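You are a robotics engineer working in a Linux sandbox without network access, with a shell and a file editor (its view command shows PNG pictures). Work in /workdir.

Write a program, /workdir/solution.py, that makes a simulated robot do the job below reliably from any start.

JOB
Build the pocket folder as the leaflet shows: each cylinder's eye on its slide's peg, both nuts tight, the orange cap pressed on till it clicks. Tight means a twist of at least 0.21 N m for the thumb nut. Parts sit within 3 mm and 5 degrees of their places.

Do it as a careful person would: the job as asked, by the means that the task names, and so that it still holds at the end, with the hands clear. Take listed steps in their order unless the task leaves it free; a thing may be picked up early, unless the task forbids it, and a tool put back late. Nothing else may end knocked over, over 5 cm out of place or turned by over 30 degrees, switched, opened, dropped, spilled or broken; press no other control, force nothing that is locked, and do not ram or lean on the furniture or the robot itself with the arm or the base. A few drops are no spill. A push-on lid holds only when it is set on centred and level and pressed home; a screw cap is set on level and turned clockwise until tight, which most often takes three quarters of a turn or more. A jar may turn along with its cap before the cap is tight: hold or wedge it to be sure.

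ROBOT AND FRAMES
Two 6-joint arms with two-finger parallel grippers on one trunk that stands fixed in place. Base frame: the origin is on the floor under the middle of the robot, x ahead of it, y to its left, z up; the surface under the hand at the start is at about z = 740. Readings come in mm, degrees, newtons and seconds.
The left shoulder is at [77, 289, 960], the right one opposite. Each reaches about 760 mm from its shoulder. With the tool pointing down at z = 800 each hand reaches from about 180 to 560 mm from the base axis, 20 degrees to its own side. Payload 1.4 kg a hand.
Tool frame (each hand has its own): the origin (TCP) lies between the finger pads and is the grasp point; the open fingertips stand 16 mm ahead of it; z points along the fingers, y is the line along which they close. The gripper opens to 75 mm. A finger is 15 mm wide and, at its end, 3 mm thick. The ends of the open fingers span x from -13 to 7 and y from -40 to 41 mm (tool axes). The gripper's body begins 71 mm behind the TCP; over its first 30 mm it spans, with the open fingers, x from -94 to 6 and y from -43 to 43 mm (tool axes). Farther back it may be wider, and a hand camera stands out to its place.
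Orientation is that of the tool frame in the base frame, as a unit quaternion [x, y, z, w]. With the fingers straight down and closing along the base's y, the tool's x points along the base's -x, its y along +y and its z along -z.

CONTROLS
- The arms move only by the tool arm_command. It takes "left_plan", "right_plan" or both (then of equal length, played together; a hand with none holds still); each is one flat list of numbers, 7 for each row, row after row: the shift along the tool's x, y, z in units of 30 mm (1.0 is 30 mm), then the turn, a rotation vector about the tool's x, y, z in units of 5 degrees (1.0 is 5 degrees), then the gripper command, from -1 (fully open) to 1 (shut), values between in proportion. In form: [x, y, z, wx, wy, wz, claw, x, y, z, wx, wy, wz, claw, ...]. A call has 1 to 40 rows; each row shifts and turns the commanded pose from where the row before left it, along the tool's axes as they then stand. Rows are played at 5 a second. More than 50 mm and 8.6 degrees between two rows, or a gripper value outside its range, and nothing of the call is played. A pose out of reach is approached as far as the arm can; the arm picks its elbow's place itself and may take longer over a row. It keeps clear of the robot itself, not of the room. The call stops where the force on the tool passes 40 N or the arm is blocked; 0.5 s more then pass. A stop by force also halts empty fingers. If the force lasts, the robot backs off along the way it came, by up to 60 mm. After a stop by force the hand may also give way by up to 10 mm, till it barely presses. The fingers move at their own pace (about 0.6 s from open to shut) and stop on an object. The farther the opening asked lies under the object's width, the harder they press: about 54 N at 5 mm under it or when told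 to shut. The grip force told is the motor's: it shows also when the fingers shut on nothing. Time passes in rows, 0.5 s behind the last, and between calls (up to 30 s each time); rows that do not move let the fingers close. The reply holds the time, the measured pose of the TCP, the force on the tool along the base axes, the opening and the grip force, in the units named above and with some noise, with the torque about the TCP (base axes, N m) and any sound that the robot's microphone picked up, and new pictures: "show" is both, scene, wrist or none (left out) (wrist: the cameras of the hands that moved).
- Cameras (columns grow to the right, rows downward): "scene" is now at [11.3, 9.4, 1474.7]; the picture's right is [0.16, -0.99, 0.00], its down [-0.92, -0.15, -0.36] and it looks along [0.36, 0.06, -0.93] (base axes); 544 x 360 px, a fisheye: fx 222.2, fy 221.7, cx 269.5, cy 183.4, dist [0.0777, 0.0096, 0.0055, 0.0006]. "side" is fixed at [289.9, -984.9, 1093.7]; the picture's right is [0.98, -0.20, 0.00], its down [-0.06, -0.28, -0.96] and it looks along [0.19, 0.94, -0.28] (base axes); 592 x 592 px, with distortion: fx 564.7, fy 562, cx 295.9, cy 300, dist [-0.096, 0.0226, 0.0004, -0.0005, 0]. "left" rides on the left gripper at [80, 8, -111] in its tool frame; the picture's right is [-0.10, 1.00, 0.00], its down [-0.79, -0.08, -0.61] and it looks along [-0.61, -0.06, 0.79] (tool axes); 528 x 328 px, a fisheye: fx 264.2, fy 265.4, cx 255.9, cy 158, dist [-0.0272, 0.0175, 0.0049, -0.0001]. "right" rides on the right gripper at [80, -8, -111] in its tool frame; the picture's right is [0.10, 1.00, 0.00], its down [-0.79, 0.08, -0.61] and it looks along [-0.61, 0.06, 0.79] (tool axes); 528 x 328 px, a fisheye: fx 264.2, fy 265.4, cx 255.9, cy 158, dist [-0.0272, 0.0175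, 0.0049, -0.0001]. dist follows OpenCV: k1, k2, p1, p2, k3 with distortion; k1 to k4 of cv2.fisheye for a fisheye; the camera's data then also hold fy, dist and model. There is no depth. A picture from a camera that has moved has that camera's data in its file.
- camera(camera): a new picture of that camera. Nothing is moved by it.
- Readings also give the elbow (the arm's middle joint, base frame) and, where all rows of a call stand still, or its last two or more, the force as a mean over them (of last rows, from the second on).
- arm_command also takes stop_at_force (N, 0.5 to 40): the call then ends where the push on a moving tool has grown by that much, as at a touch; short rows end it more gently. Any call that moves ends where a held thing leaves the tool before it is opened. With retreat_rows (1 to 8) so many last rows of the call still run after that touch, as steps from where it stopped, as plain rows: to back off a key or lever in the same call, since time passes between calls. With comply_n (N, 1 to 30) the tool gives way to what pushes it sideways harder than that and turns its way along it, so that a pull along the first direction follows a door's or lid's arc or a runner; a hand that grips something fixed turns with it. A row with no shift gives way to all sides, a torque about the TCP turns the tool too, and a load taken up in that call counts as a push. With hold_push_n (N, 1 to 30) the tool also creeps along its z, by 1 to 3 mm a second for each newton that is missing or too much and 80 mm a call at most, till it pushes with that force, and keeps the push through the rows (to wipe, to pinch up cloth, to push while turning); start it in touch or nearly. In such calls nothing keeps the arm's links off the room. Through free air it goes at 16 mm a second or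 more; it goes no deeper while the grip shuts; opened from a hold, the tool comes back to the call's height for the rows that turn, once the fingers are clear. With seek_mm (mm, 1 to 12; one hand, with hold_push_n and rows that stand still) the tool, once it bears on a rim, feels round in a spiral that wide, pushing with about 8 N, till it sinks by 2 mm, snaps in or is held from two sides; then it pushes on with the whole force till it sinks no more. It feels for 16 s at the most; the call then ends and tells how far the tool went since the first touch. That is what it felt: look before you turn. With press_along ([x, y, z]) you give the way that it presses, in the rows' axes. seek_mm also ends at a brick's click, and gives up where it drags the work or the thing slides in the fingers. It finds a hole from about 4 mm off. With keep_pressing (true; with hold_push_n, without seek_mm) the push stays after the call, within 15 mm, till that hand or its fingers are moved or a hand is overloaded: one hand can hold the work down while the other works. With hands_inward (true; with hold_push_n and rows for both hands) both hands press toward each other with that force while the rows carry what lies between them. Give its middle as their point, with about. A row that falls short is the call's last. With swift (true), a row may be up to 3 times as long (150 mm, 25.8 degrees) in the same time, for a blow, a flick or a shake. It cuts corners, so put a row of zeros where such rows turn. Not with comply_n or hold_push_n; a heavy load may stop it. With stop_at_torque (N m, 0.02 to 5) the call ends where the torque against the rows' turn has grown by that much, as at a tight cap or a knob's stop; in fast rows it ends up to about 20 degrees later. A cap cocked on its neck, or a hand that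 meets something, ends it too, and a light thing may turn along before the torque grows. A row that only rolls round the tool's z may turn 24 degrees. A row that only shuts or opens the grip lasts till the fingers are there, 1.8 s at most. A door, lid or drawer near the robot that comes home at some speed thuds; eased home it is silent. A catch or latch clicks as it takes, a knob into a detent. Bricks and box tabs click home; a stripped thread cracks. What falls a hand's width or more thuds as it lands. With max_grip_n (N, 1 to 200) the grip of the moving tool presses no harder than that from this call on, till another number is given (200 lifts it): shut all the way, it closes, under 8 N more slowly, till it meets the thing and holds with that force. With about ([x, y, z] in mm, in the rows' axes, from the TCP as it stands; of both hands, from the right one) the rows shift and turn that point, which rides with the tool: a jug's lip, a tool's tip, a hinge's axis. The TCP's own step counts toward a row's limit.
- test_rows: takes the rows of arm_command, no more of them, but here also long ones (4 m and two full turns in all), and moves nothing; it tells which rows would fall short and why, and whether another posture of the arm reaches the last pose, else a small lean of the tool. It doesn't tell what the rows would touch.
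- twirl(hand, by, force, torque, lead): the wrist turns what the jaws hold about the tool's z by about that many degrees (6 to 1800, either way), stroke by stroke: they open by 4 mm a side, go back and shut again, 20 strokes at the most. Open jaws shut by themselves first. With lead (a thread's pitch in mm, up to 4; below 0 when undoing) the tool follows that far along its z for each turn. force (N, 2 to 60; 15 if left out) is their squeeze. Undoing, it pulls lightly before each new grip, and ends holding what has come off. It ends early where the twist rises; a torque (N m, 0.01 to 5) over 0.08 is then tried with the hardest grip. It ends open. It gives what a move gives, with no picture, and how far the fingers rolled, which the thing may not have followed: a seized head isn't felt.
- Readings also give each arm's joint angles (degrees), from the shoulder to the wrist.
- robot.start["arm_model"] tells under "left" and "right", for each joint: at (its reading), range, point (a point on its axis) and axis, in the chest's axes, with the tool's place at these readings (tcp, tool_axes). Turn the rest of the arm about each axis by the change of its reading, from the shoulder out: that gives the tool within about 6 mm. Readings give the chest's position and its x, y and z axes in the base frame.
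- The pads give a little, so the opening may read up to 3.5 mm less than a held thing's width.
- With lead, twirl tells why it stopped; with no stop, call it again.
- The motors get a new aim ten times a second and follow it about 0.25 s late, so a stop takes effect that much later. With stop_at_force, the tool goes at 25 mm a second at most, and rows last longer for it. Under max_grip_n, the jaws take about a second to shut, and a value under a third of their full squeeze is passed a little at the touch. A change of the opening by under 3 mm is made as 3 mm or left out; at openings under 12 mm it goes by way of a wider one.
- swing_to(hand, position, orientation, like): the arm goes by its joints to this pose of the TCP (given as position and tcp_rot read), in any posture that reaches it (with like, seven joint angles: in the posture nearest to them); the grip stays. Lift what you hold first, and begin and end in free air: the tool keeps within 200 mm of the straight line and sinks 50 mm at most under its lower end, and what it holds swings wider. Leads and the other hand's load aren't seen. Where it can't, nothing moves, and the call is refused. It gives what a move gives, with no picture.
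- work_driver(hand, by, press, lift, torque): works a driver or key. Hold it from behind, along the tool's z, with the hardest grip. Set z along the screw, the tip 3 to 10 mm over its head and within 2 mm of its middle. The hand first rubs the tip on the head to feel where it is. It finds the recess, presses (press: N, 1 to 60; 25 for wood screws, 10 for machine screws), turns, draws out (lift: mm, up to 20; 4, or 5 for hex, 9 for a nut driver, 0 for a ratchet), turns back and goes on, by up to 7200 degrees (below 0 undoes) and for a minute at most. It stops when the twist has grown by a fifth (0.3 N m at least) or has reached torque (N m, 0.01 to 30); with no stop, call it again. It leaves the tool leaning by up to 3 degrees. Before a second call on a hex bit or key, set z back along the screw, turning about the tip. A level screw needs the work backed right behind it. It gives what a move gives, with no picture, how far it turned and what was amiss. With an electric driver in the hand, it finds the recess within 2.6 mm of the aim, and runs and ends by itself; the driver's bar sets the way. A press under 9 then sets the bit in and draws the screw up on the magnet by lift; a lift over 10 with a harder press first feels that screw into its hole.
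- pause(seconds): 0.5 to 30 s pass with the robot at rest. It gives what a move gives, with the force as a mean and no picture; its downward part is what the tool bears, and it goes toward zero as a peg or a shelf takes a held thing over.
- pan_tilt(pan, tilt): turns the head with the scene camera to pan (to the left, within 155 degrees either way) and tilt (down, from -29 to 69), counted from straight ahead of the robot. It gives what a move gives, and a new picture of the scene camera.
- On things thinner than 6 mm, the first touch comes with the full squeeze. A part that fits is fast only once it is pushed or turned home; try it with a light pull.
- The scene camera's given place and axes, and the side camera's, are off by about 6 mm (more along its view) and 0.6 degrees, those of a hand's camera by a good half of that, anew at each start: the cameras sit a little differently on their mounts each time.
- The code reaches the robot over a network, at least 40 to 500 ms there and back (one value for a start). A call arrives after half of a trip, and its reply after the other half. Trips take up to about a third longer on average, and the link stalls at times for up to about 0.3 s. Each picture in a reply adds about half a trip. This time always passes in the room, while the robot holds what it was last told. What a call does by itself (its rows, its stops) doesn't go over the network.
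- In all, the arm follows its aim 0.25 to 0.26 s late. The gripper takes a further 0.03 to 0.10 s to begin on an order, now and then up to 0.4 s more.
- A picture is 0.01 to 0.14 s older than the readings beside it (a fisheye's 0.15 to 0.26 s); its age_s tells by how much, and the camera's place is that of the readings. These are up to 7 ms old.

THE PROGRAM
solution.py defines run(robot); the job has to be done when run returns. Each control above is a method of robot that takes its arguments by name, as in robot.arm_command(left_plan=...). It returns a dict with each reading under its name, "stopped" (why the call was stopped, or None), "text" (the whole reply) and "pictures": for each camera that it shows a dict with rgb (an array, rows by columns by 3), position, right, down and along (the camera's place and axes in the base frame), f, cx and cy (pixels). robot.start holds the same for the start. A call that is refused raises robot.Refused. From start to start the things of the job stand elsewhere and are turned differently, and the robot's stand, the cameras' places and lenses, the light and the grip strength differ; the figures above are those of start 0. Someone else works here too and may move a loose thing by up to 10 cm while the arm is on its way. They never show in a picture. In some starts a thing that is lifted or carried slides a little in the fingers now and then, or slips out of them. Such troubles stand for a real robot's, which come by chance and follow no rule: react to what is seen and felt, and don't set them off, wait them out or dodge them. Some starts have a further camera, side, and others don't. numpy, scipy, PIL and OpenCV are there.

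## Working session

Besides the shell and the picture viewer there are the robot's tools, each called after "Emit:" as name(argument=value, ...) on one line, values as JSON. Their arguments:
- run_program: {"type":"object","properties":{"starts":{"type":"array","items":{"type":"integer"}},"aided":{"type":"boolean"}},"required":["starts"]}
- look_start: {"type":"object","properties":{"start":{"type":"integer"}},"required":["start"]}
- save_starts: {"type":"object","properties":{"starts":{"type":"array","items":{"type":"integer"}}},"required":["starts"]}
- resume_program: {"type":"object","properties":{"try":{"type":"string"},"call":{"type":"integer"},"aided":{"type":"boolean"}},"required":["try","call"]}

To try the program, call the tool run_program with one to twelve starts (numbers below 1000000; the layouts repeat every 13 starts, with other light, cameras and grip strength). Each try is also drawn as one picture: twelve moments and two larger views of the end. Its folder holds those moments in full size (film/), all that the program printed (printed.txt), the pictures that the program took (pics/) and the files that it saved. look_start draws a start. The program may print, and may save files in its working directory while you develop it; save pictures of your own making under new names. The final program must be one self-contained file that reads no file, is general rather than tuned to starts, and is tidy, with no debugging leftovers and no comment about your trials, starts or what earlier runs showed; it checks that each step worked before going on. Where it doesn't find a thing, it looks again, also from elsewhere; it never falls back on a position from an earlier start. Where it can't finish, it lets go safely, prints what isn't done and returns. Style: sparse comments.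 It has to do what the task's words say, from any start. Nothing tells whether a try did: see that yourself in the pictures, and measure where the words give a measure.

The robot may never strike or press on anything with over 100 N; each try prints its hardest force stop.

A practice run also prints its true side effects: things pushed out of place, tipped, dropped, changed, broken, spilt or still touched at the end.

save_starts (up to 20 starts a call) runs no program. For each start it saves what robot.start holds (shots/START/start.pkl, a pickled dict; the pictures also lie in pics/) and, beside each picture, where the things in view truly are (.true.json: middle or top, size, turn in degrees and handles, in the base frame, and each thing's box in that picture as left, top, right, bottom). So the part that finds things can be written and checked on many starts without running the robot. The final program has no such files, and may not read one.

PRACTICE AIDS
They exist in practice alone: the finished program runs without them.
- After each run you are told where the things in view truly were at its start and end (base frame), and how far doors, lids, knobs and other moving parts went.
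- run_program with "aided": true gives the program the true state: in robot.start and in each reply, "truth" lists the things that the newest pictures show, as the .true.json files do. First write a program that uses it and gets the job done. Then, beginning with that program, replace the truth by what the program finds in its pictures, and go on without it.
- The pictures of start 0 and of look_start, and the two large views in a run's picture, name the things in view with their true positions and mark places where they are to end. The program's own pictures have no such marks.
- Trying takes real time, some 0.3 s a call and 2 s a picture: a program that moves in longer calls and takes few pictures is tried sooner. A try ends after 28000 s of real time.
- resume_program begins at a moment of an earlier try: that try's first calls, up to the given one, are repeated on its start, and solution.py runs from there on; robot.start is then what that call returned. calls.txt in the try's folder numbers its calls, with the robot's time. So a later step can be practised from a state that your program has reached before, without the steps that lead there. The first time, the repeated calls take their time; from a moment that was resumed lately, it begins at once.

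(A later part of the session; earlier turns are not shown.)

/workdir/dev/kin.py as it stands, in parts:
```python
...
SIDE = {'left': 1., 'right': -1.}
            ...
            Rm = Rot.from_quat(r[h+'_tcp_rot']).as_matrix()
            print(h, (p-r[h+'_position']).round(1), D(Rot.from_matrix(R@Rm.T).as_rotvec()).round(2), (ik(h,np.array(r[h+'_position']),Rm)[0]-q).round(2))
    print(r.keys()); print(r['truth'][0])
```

View /workdir/v/a.png

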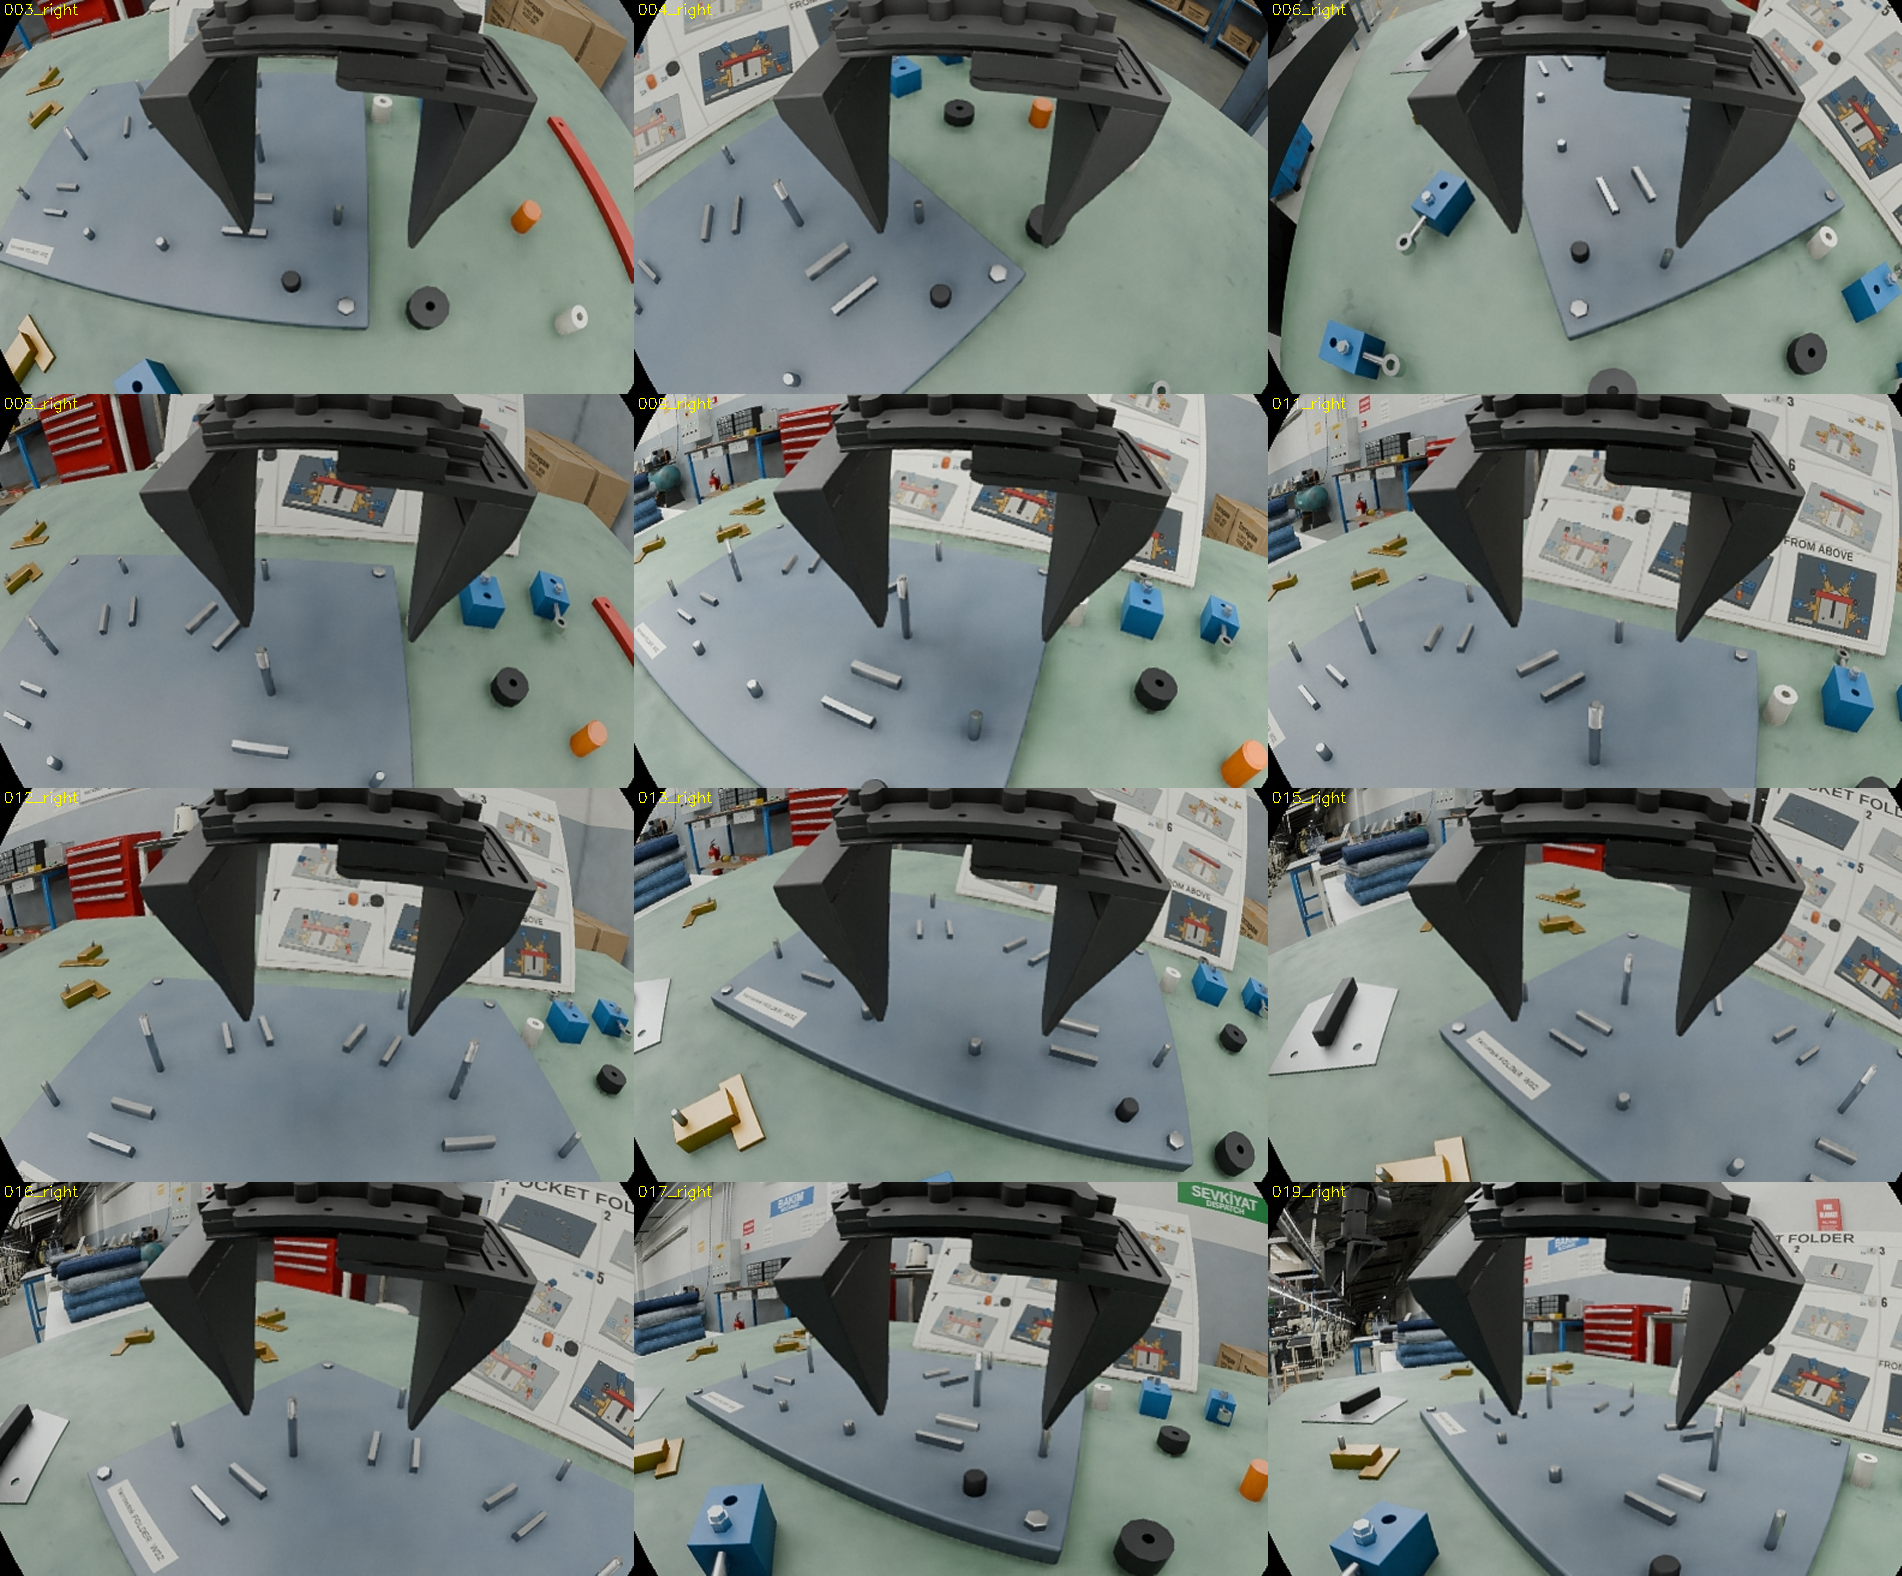

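View /workdir/v/b.png

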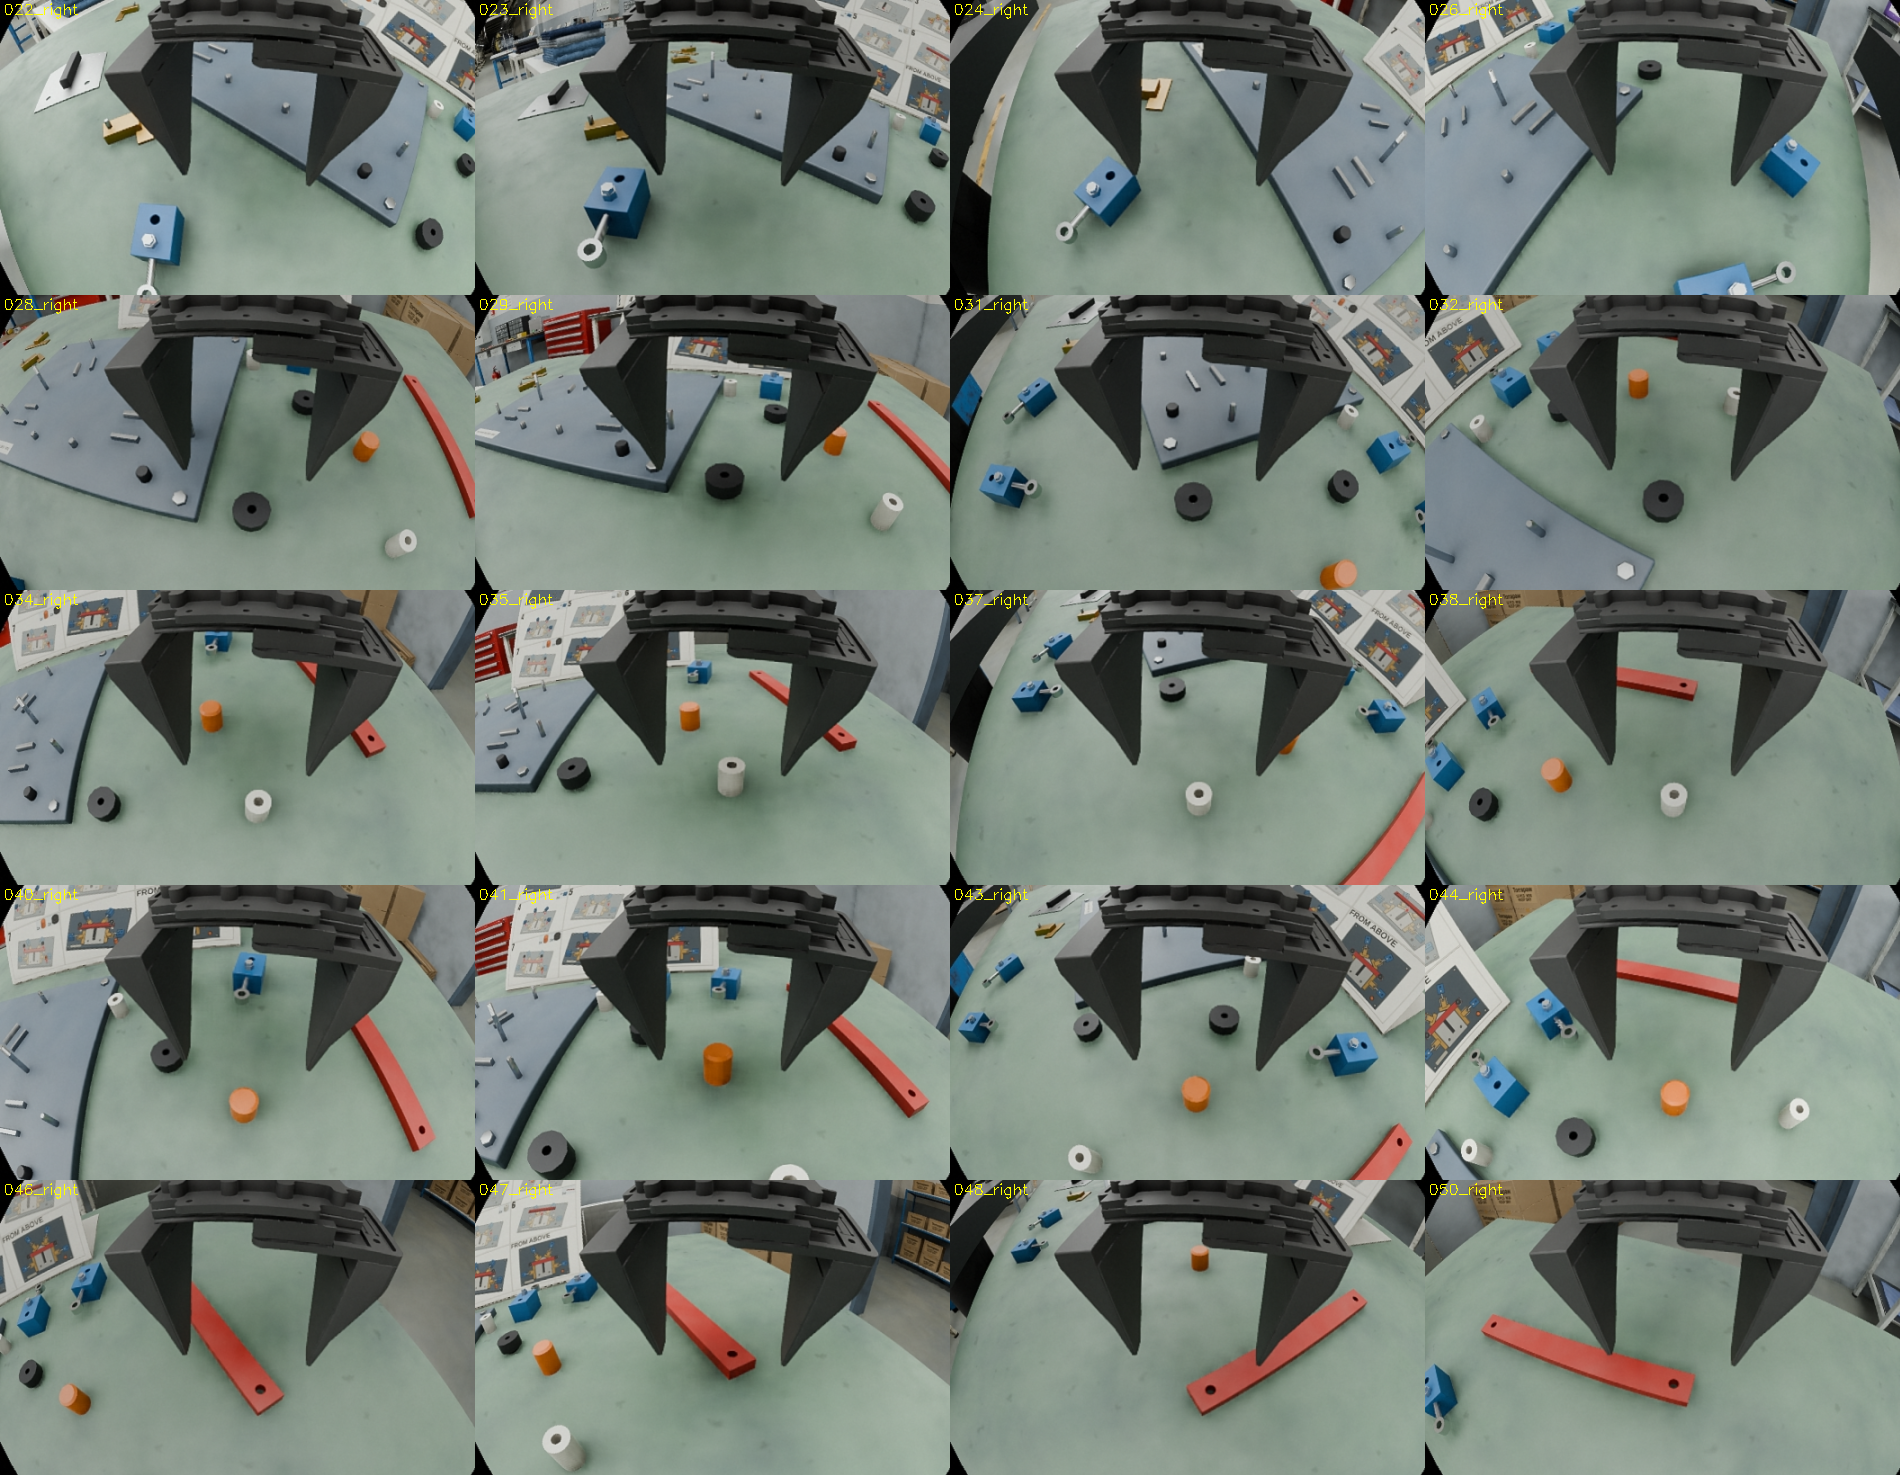

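View /workdir/v/c.png

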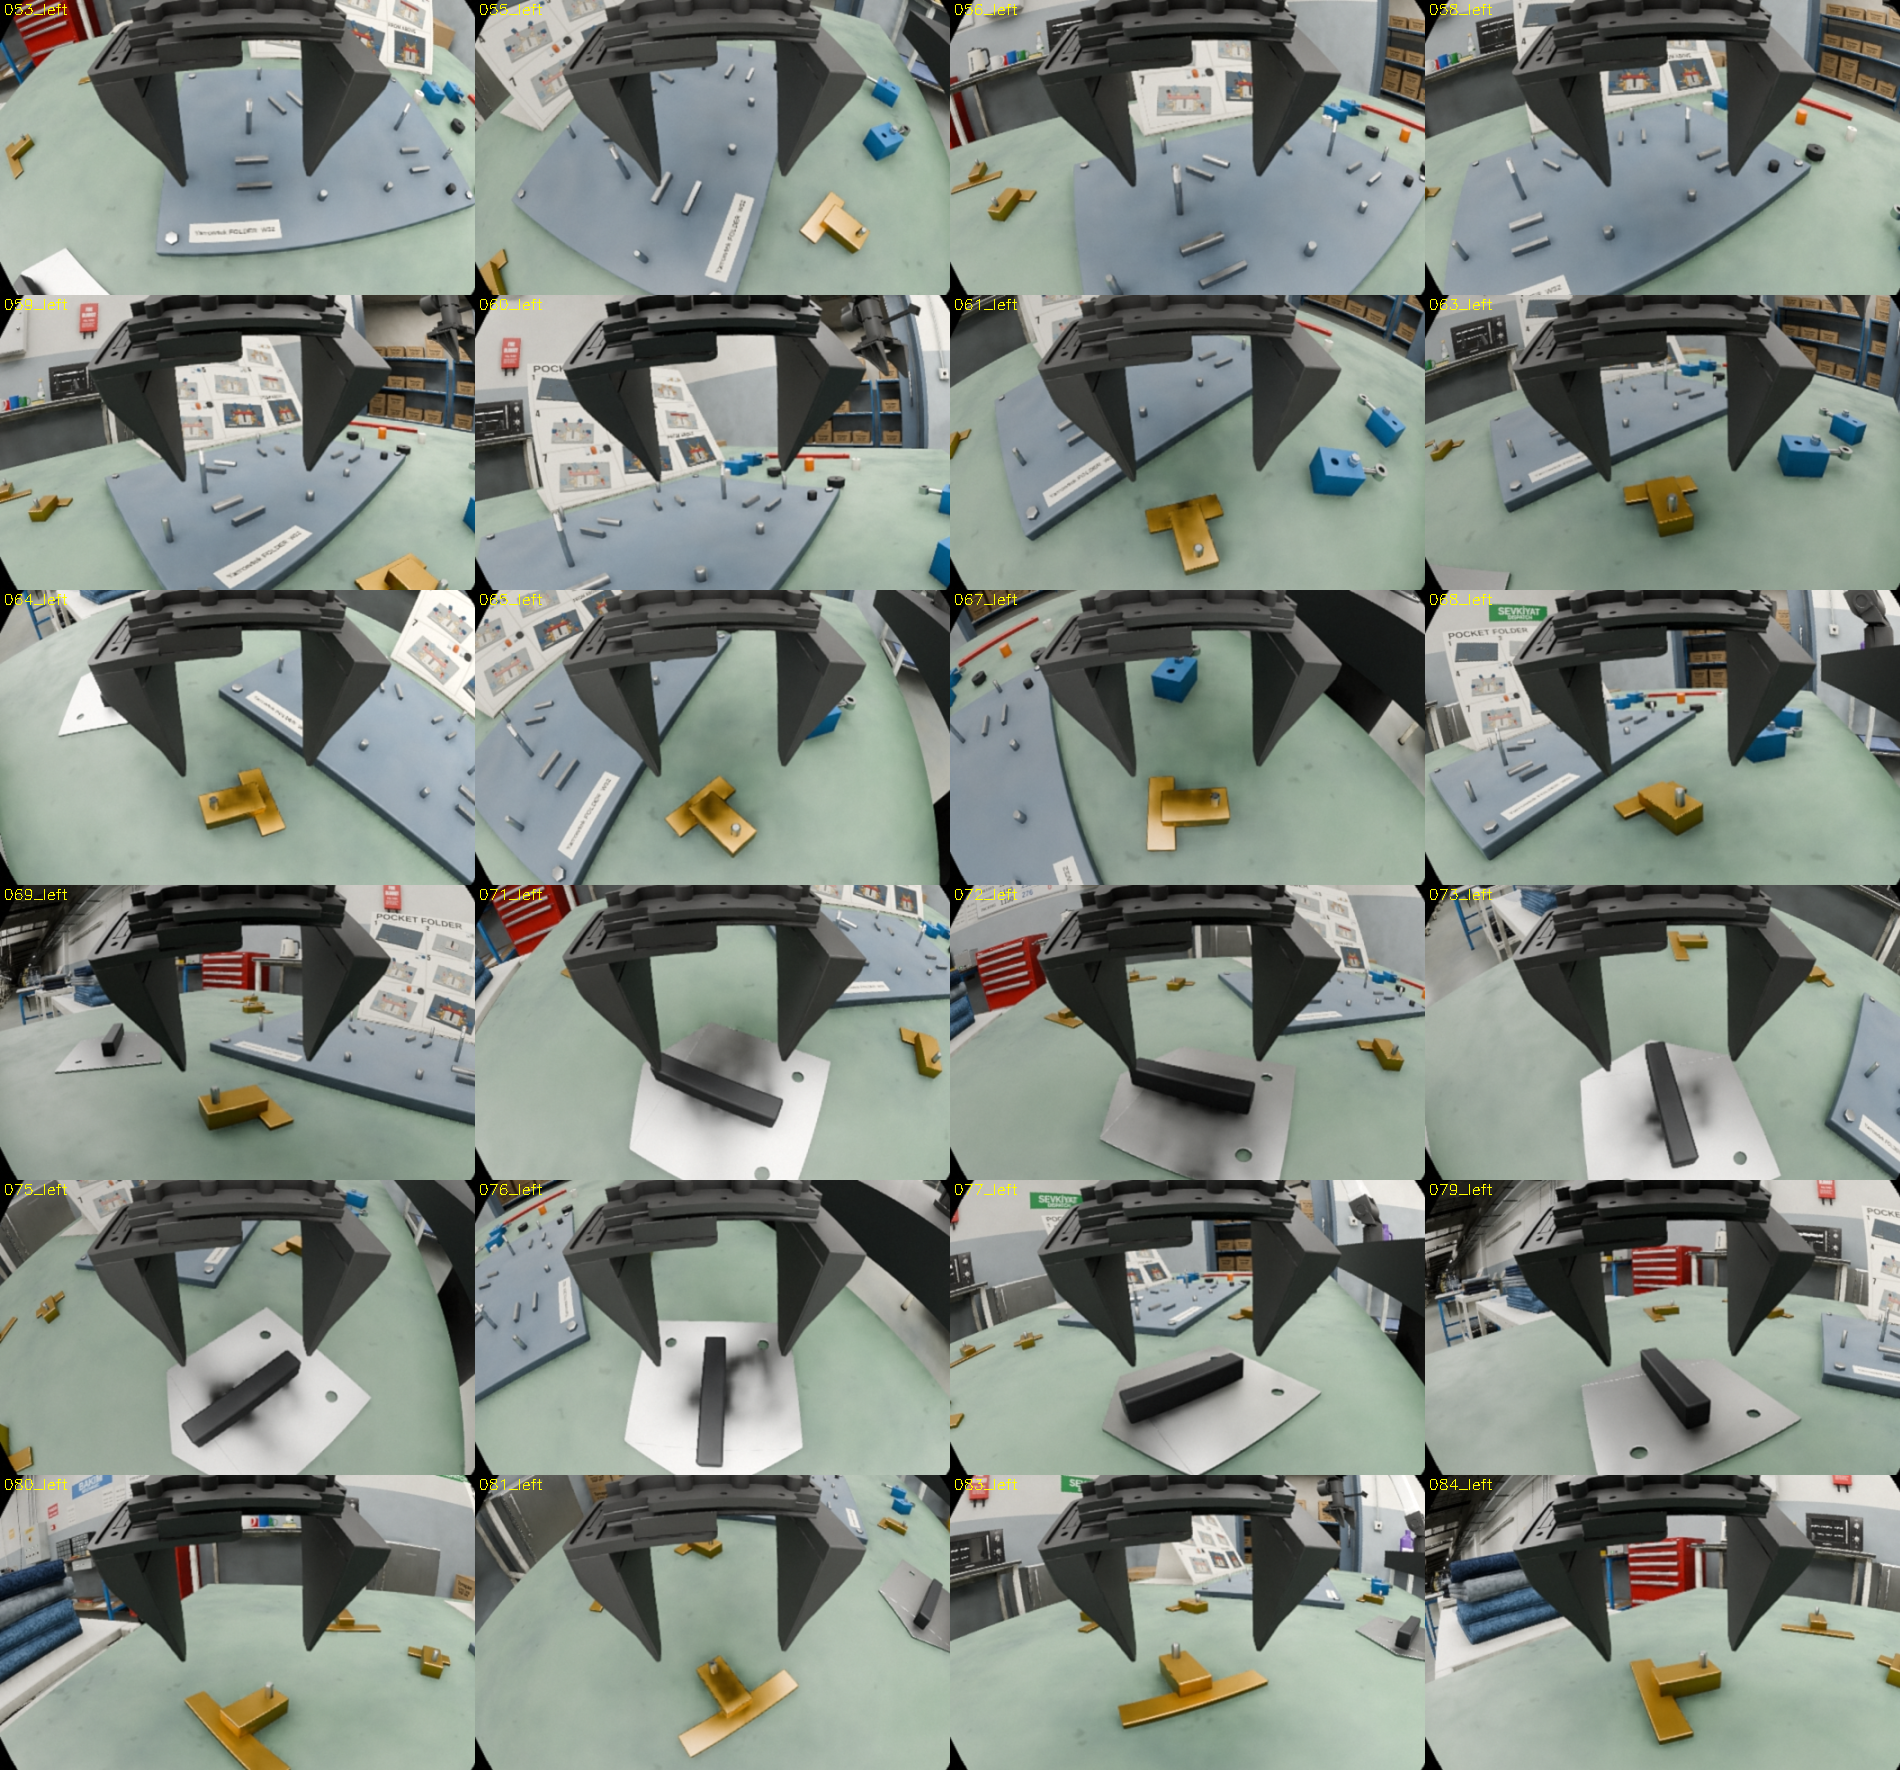

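```bash
cd /workdir; cat > dev/crop.py <<'EOF'
import sys, cv2, numpy as np
# crop.py out cols scale size  file:x:y ...   (x,y in the rotated picture)
out, cols, sc, S = sys.argv[1], int(sys.argv[2]), float(sys.argv[3]), int(sys.argv[4])
ims=[]
for a in sys.argv[5:]:
    f,x,y=a.split(':'); x=int(x);y=int(y)
    im=cv2.imread(f)[::-1,::-1]; im=cv2.copyMakeBorder(im,S,S,S,S,0)
    c=cv2.resize(im[y+S-S//2:y+S+S//2,x+S-S//2:x+S+S//2],None,fx=sc,fy=sc,interpolation=cv2.INTER_LANCZOS4); ims.append(c)
H,W=ims[0].shape[:2]
M=np.zeros((H*((len(ims)+cols-1)//cols),W*cols,3),np.uint8)
for k,im in enumerate(ims): M[k//cols*H:k//cols*H+H,k%cols*W:k%cols*W+W]=im
cv2.imwrite(out,M)
EOF
P=runs/005_start0/pics; python3 dev/crop.py v/a.png 4 4 120 $P/023_right.png:155:240 $P/024_right.png:165:225 $P/061_left.png:440:200 $P/063_left.png:440:175 $P/069_left.png:270:245 $P/067_left.png:265:250 $P/083_left.png:265:235 $P/011_right.png:270:270 $P/017_right.png:310:250 $P/019_right.png:370:240 $P/029_right.png:275:205 $P/035_right.png:285:205
```

```text
(no output)
```

View /workdir/v/a.png

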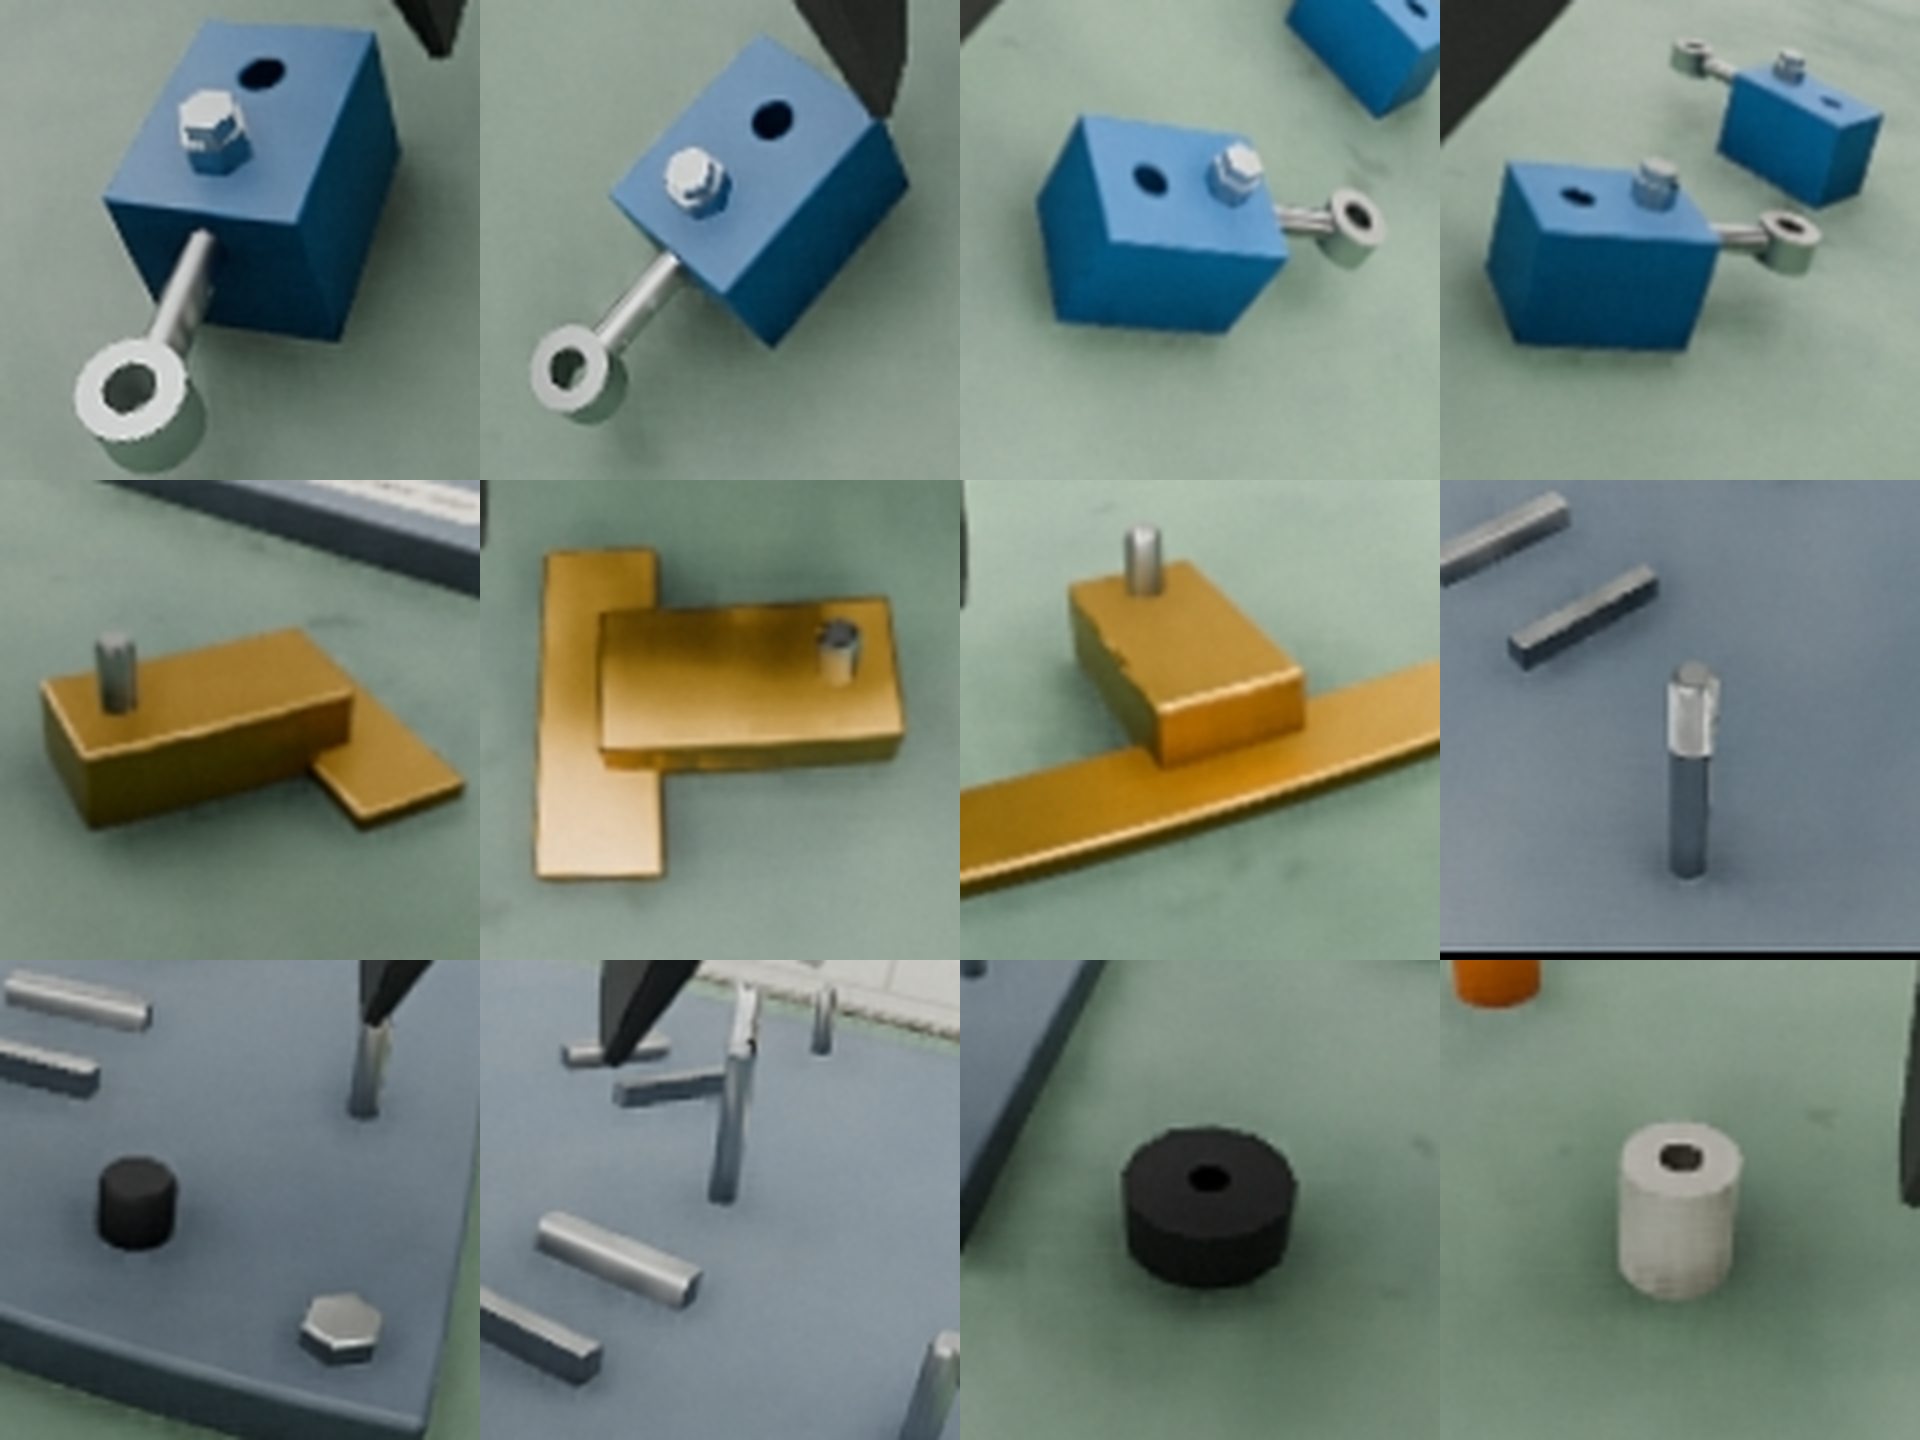

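```bash
cd /workdir; cat > dev/cam0.py <<'EOF'
import numpy as np, cv2, pickle
from kin import *
np.set_printoptions(precision=2, suppress=True, linewidth=170)
def proj(pic, P):
    r = np.hypot(P[...,0], P[...,1]) + 1e-9
    t = np.arctan2(r, P[...,2]); k = pic['dist']; t2 = t*t
    s = t*(1+t2*(k[0]+t2*(k[1]+t2*(k[2]+t2*k[3]))))/r
    return np.stack([pic['f']*s*P[...,0]+pic['cx'], pic['fy']*s*P[...,1]+pic['cy']], -1)
def camT(pic):
    T = np.eye(4); M = np.array([pic['right'], pic['down'], pic['along']]).T
    u,_,v = np.linalg.svd(M); T[:3,:3] = u@v; T[:3,3] = pic['position']; return T
def top(pic, T, x0,x1,y0,y1,z,s):
    X,Y = np.meshgrid(np.arange(x1,x0,-1/s), np.arange(y1,y0,-1/s), indexing='ij')
    P = (np.stack([X,Y,X*0+z],-1)-T[:3,3]) @ T[:3,:3]
    uv = proj(pic,P).astype(np.float32)
    im = cv2.remap(pic['rgb'], uv[...,0], uv[...,1], cv2.INTER_CUBIC)[...,::-1].copy()
    for x in range(int(np.ceil(x0/50))*50, x1, 50):
        cv2.putText(im,str(x),(0,int((x1-x)*s)),0,.4,(0,255,255)); im[int((x1-x)*s)-1,::6]=(0,255,255)
    for y in range(int(np.ceil(y0/50))*50, y1, 50):
        cv2.putText(im,str(y),(int((y1-y)*s),10),0,.4,(0,255,255)); im[::6,int((y1-y)*s)-1]=(0,255,255)
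    return im
EOF
cat > dev/t1.py <<'EOF'
from cam0 import *
L = pickle.load(open('../runs/005_start0/log.pkl','rb'))
ims=[]
for i,c in [(2,'scene'),(9,'right'),(10,'right'),(37,'left')]:
    p = L[i]['pictures'][c]; ims.append(top(p,camT(p),360,720,-260,200,752,2))
cv2.imwrite('../v/a.png',np.vstack([np.hstack(ims[:2]),np.hstack(ims[2:])]))
for i,r in enumerate(L):
    for h in SIDE:
        if h in r.get('pictures',{}) and i in (0,3,4,5,37,38):
            T=camT(r['pictures'][h]); R=Rot.from_quat(r[h+'_tcp_rot']).as_matrix()
            print(i,h,R.T@(T[:3,3]-r[h+'_position']), (R.T@T[:3,:3]).T.ravel().round(4).tolist(), r['pictures'][h]['age_s'])
EOF
cd dev; python3 t1.py
```

```text
0 left [  79.01    7.77 -110.27] [-0.0989, 0.9951, 0.001, -0.7875, -0.0776, -0.6114, -0.6083, -0.0613, 0.7913] 0.241
0 right [  80.82   -7.57 -110.47] [0.0969, 0.9953, 0.0015, -0.7878, 0.0776, -0.6111, -0.6083, 0.0581, 0.7916] 0.198
3 right [  80.79   -7.52 -110.27] [0.0978, 0.9952, 0.0004, -0.788, 0.0777, -0.6108, -0.6079, 0.0594, 0.7918] 0.197
4 right [  80.89   -7.54 -110.12] [0.0962, 0.9954, 0.0006, -0.7872, 0.0765, -0.6119, -0.6091, 0.0584, 0.7909] 0.205
5 right [  80.87   -7.75 -110.31] [0.0963, 0.9953, -0.0016, -0.7874, 0.0752, -0.6118, -0.6088, 0.0602, 0.791] 0.2
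37 left [  78.86    7.96 -110.57] [-0.1, 0.995, 0.0007, -0.7875, -0.0787, -0.6113, -0.6082, -0.0617, 0.7914] 0.229
38 left [  78.31    7.53 -110.47] [-0.0984, 0.9951, 0.0017, -0.7877, -0.0768, -0.6113, -0.6082, -0.0615, 0.7914] 0.233
```

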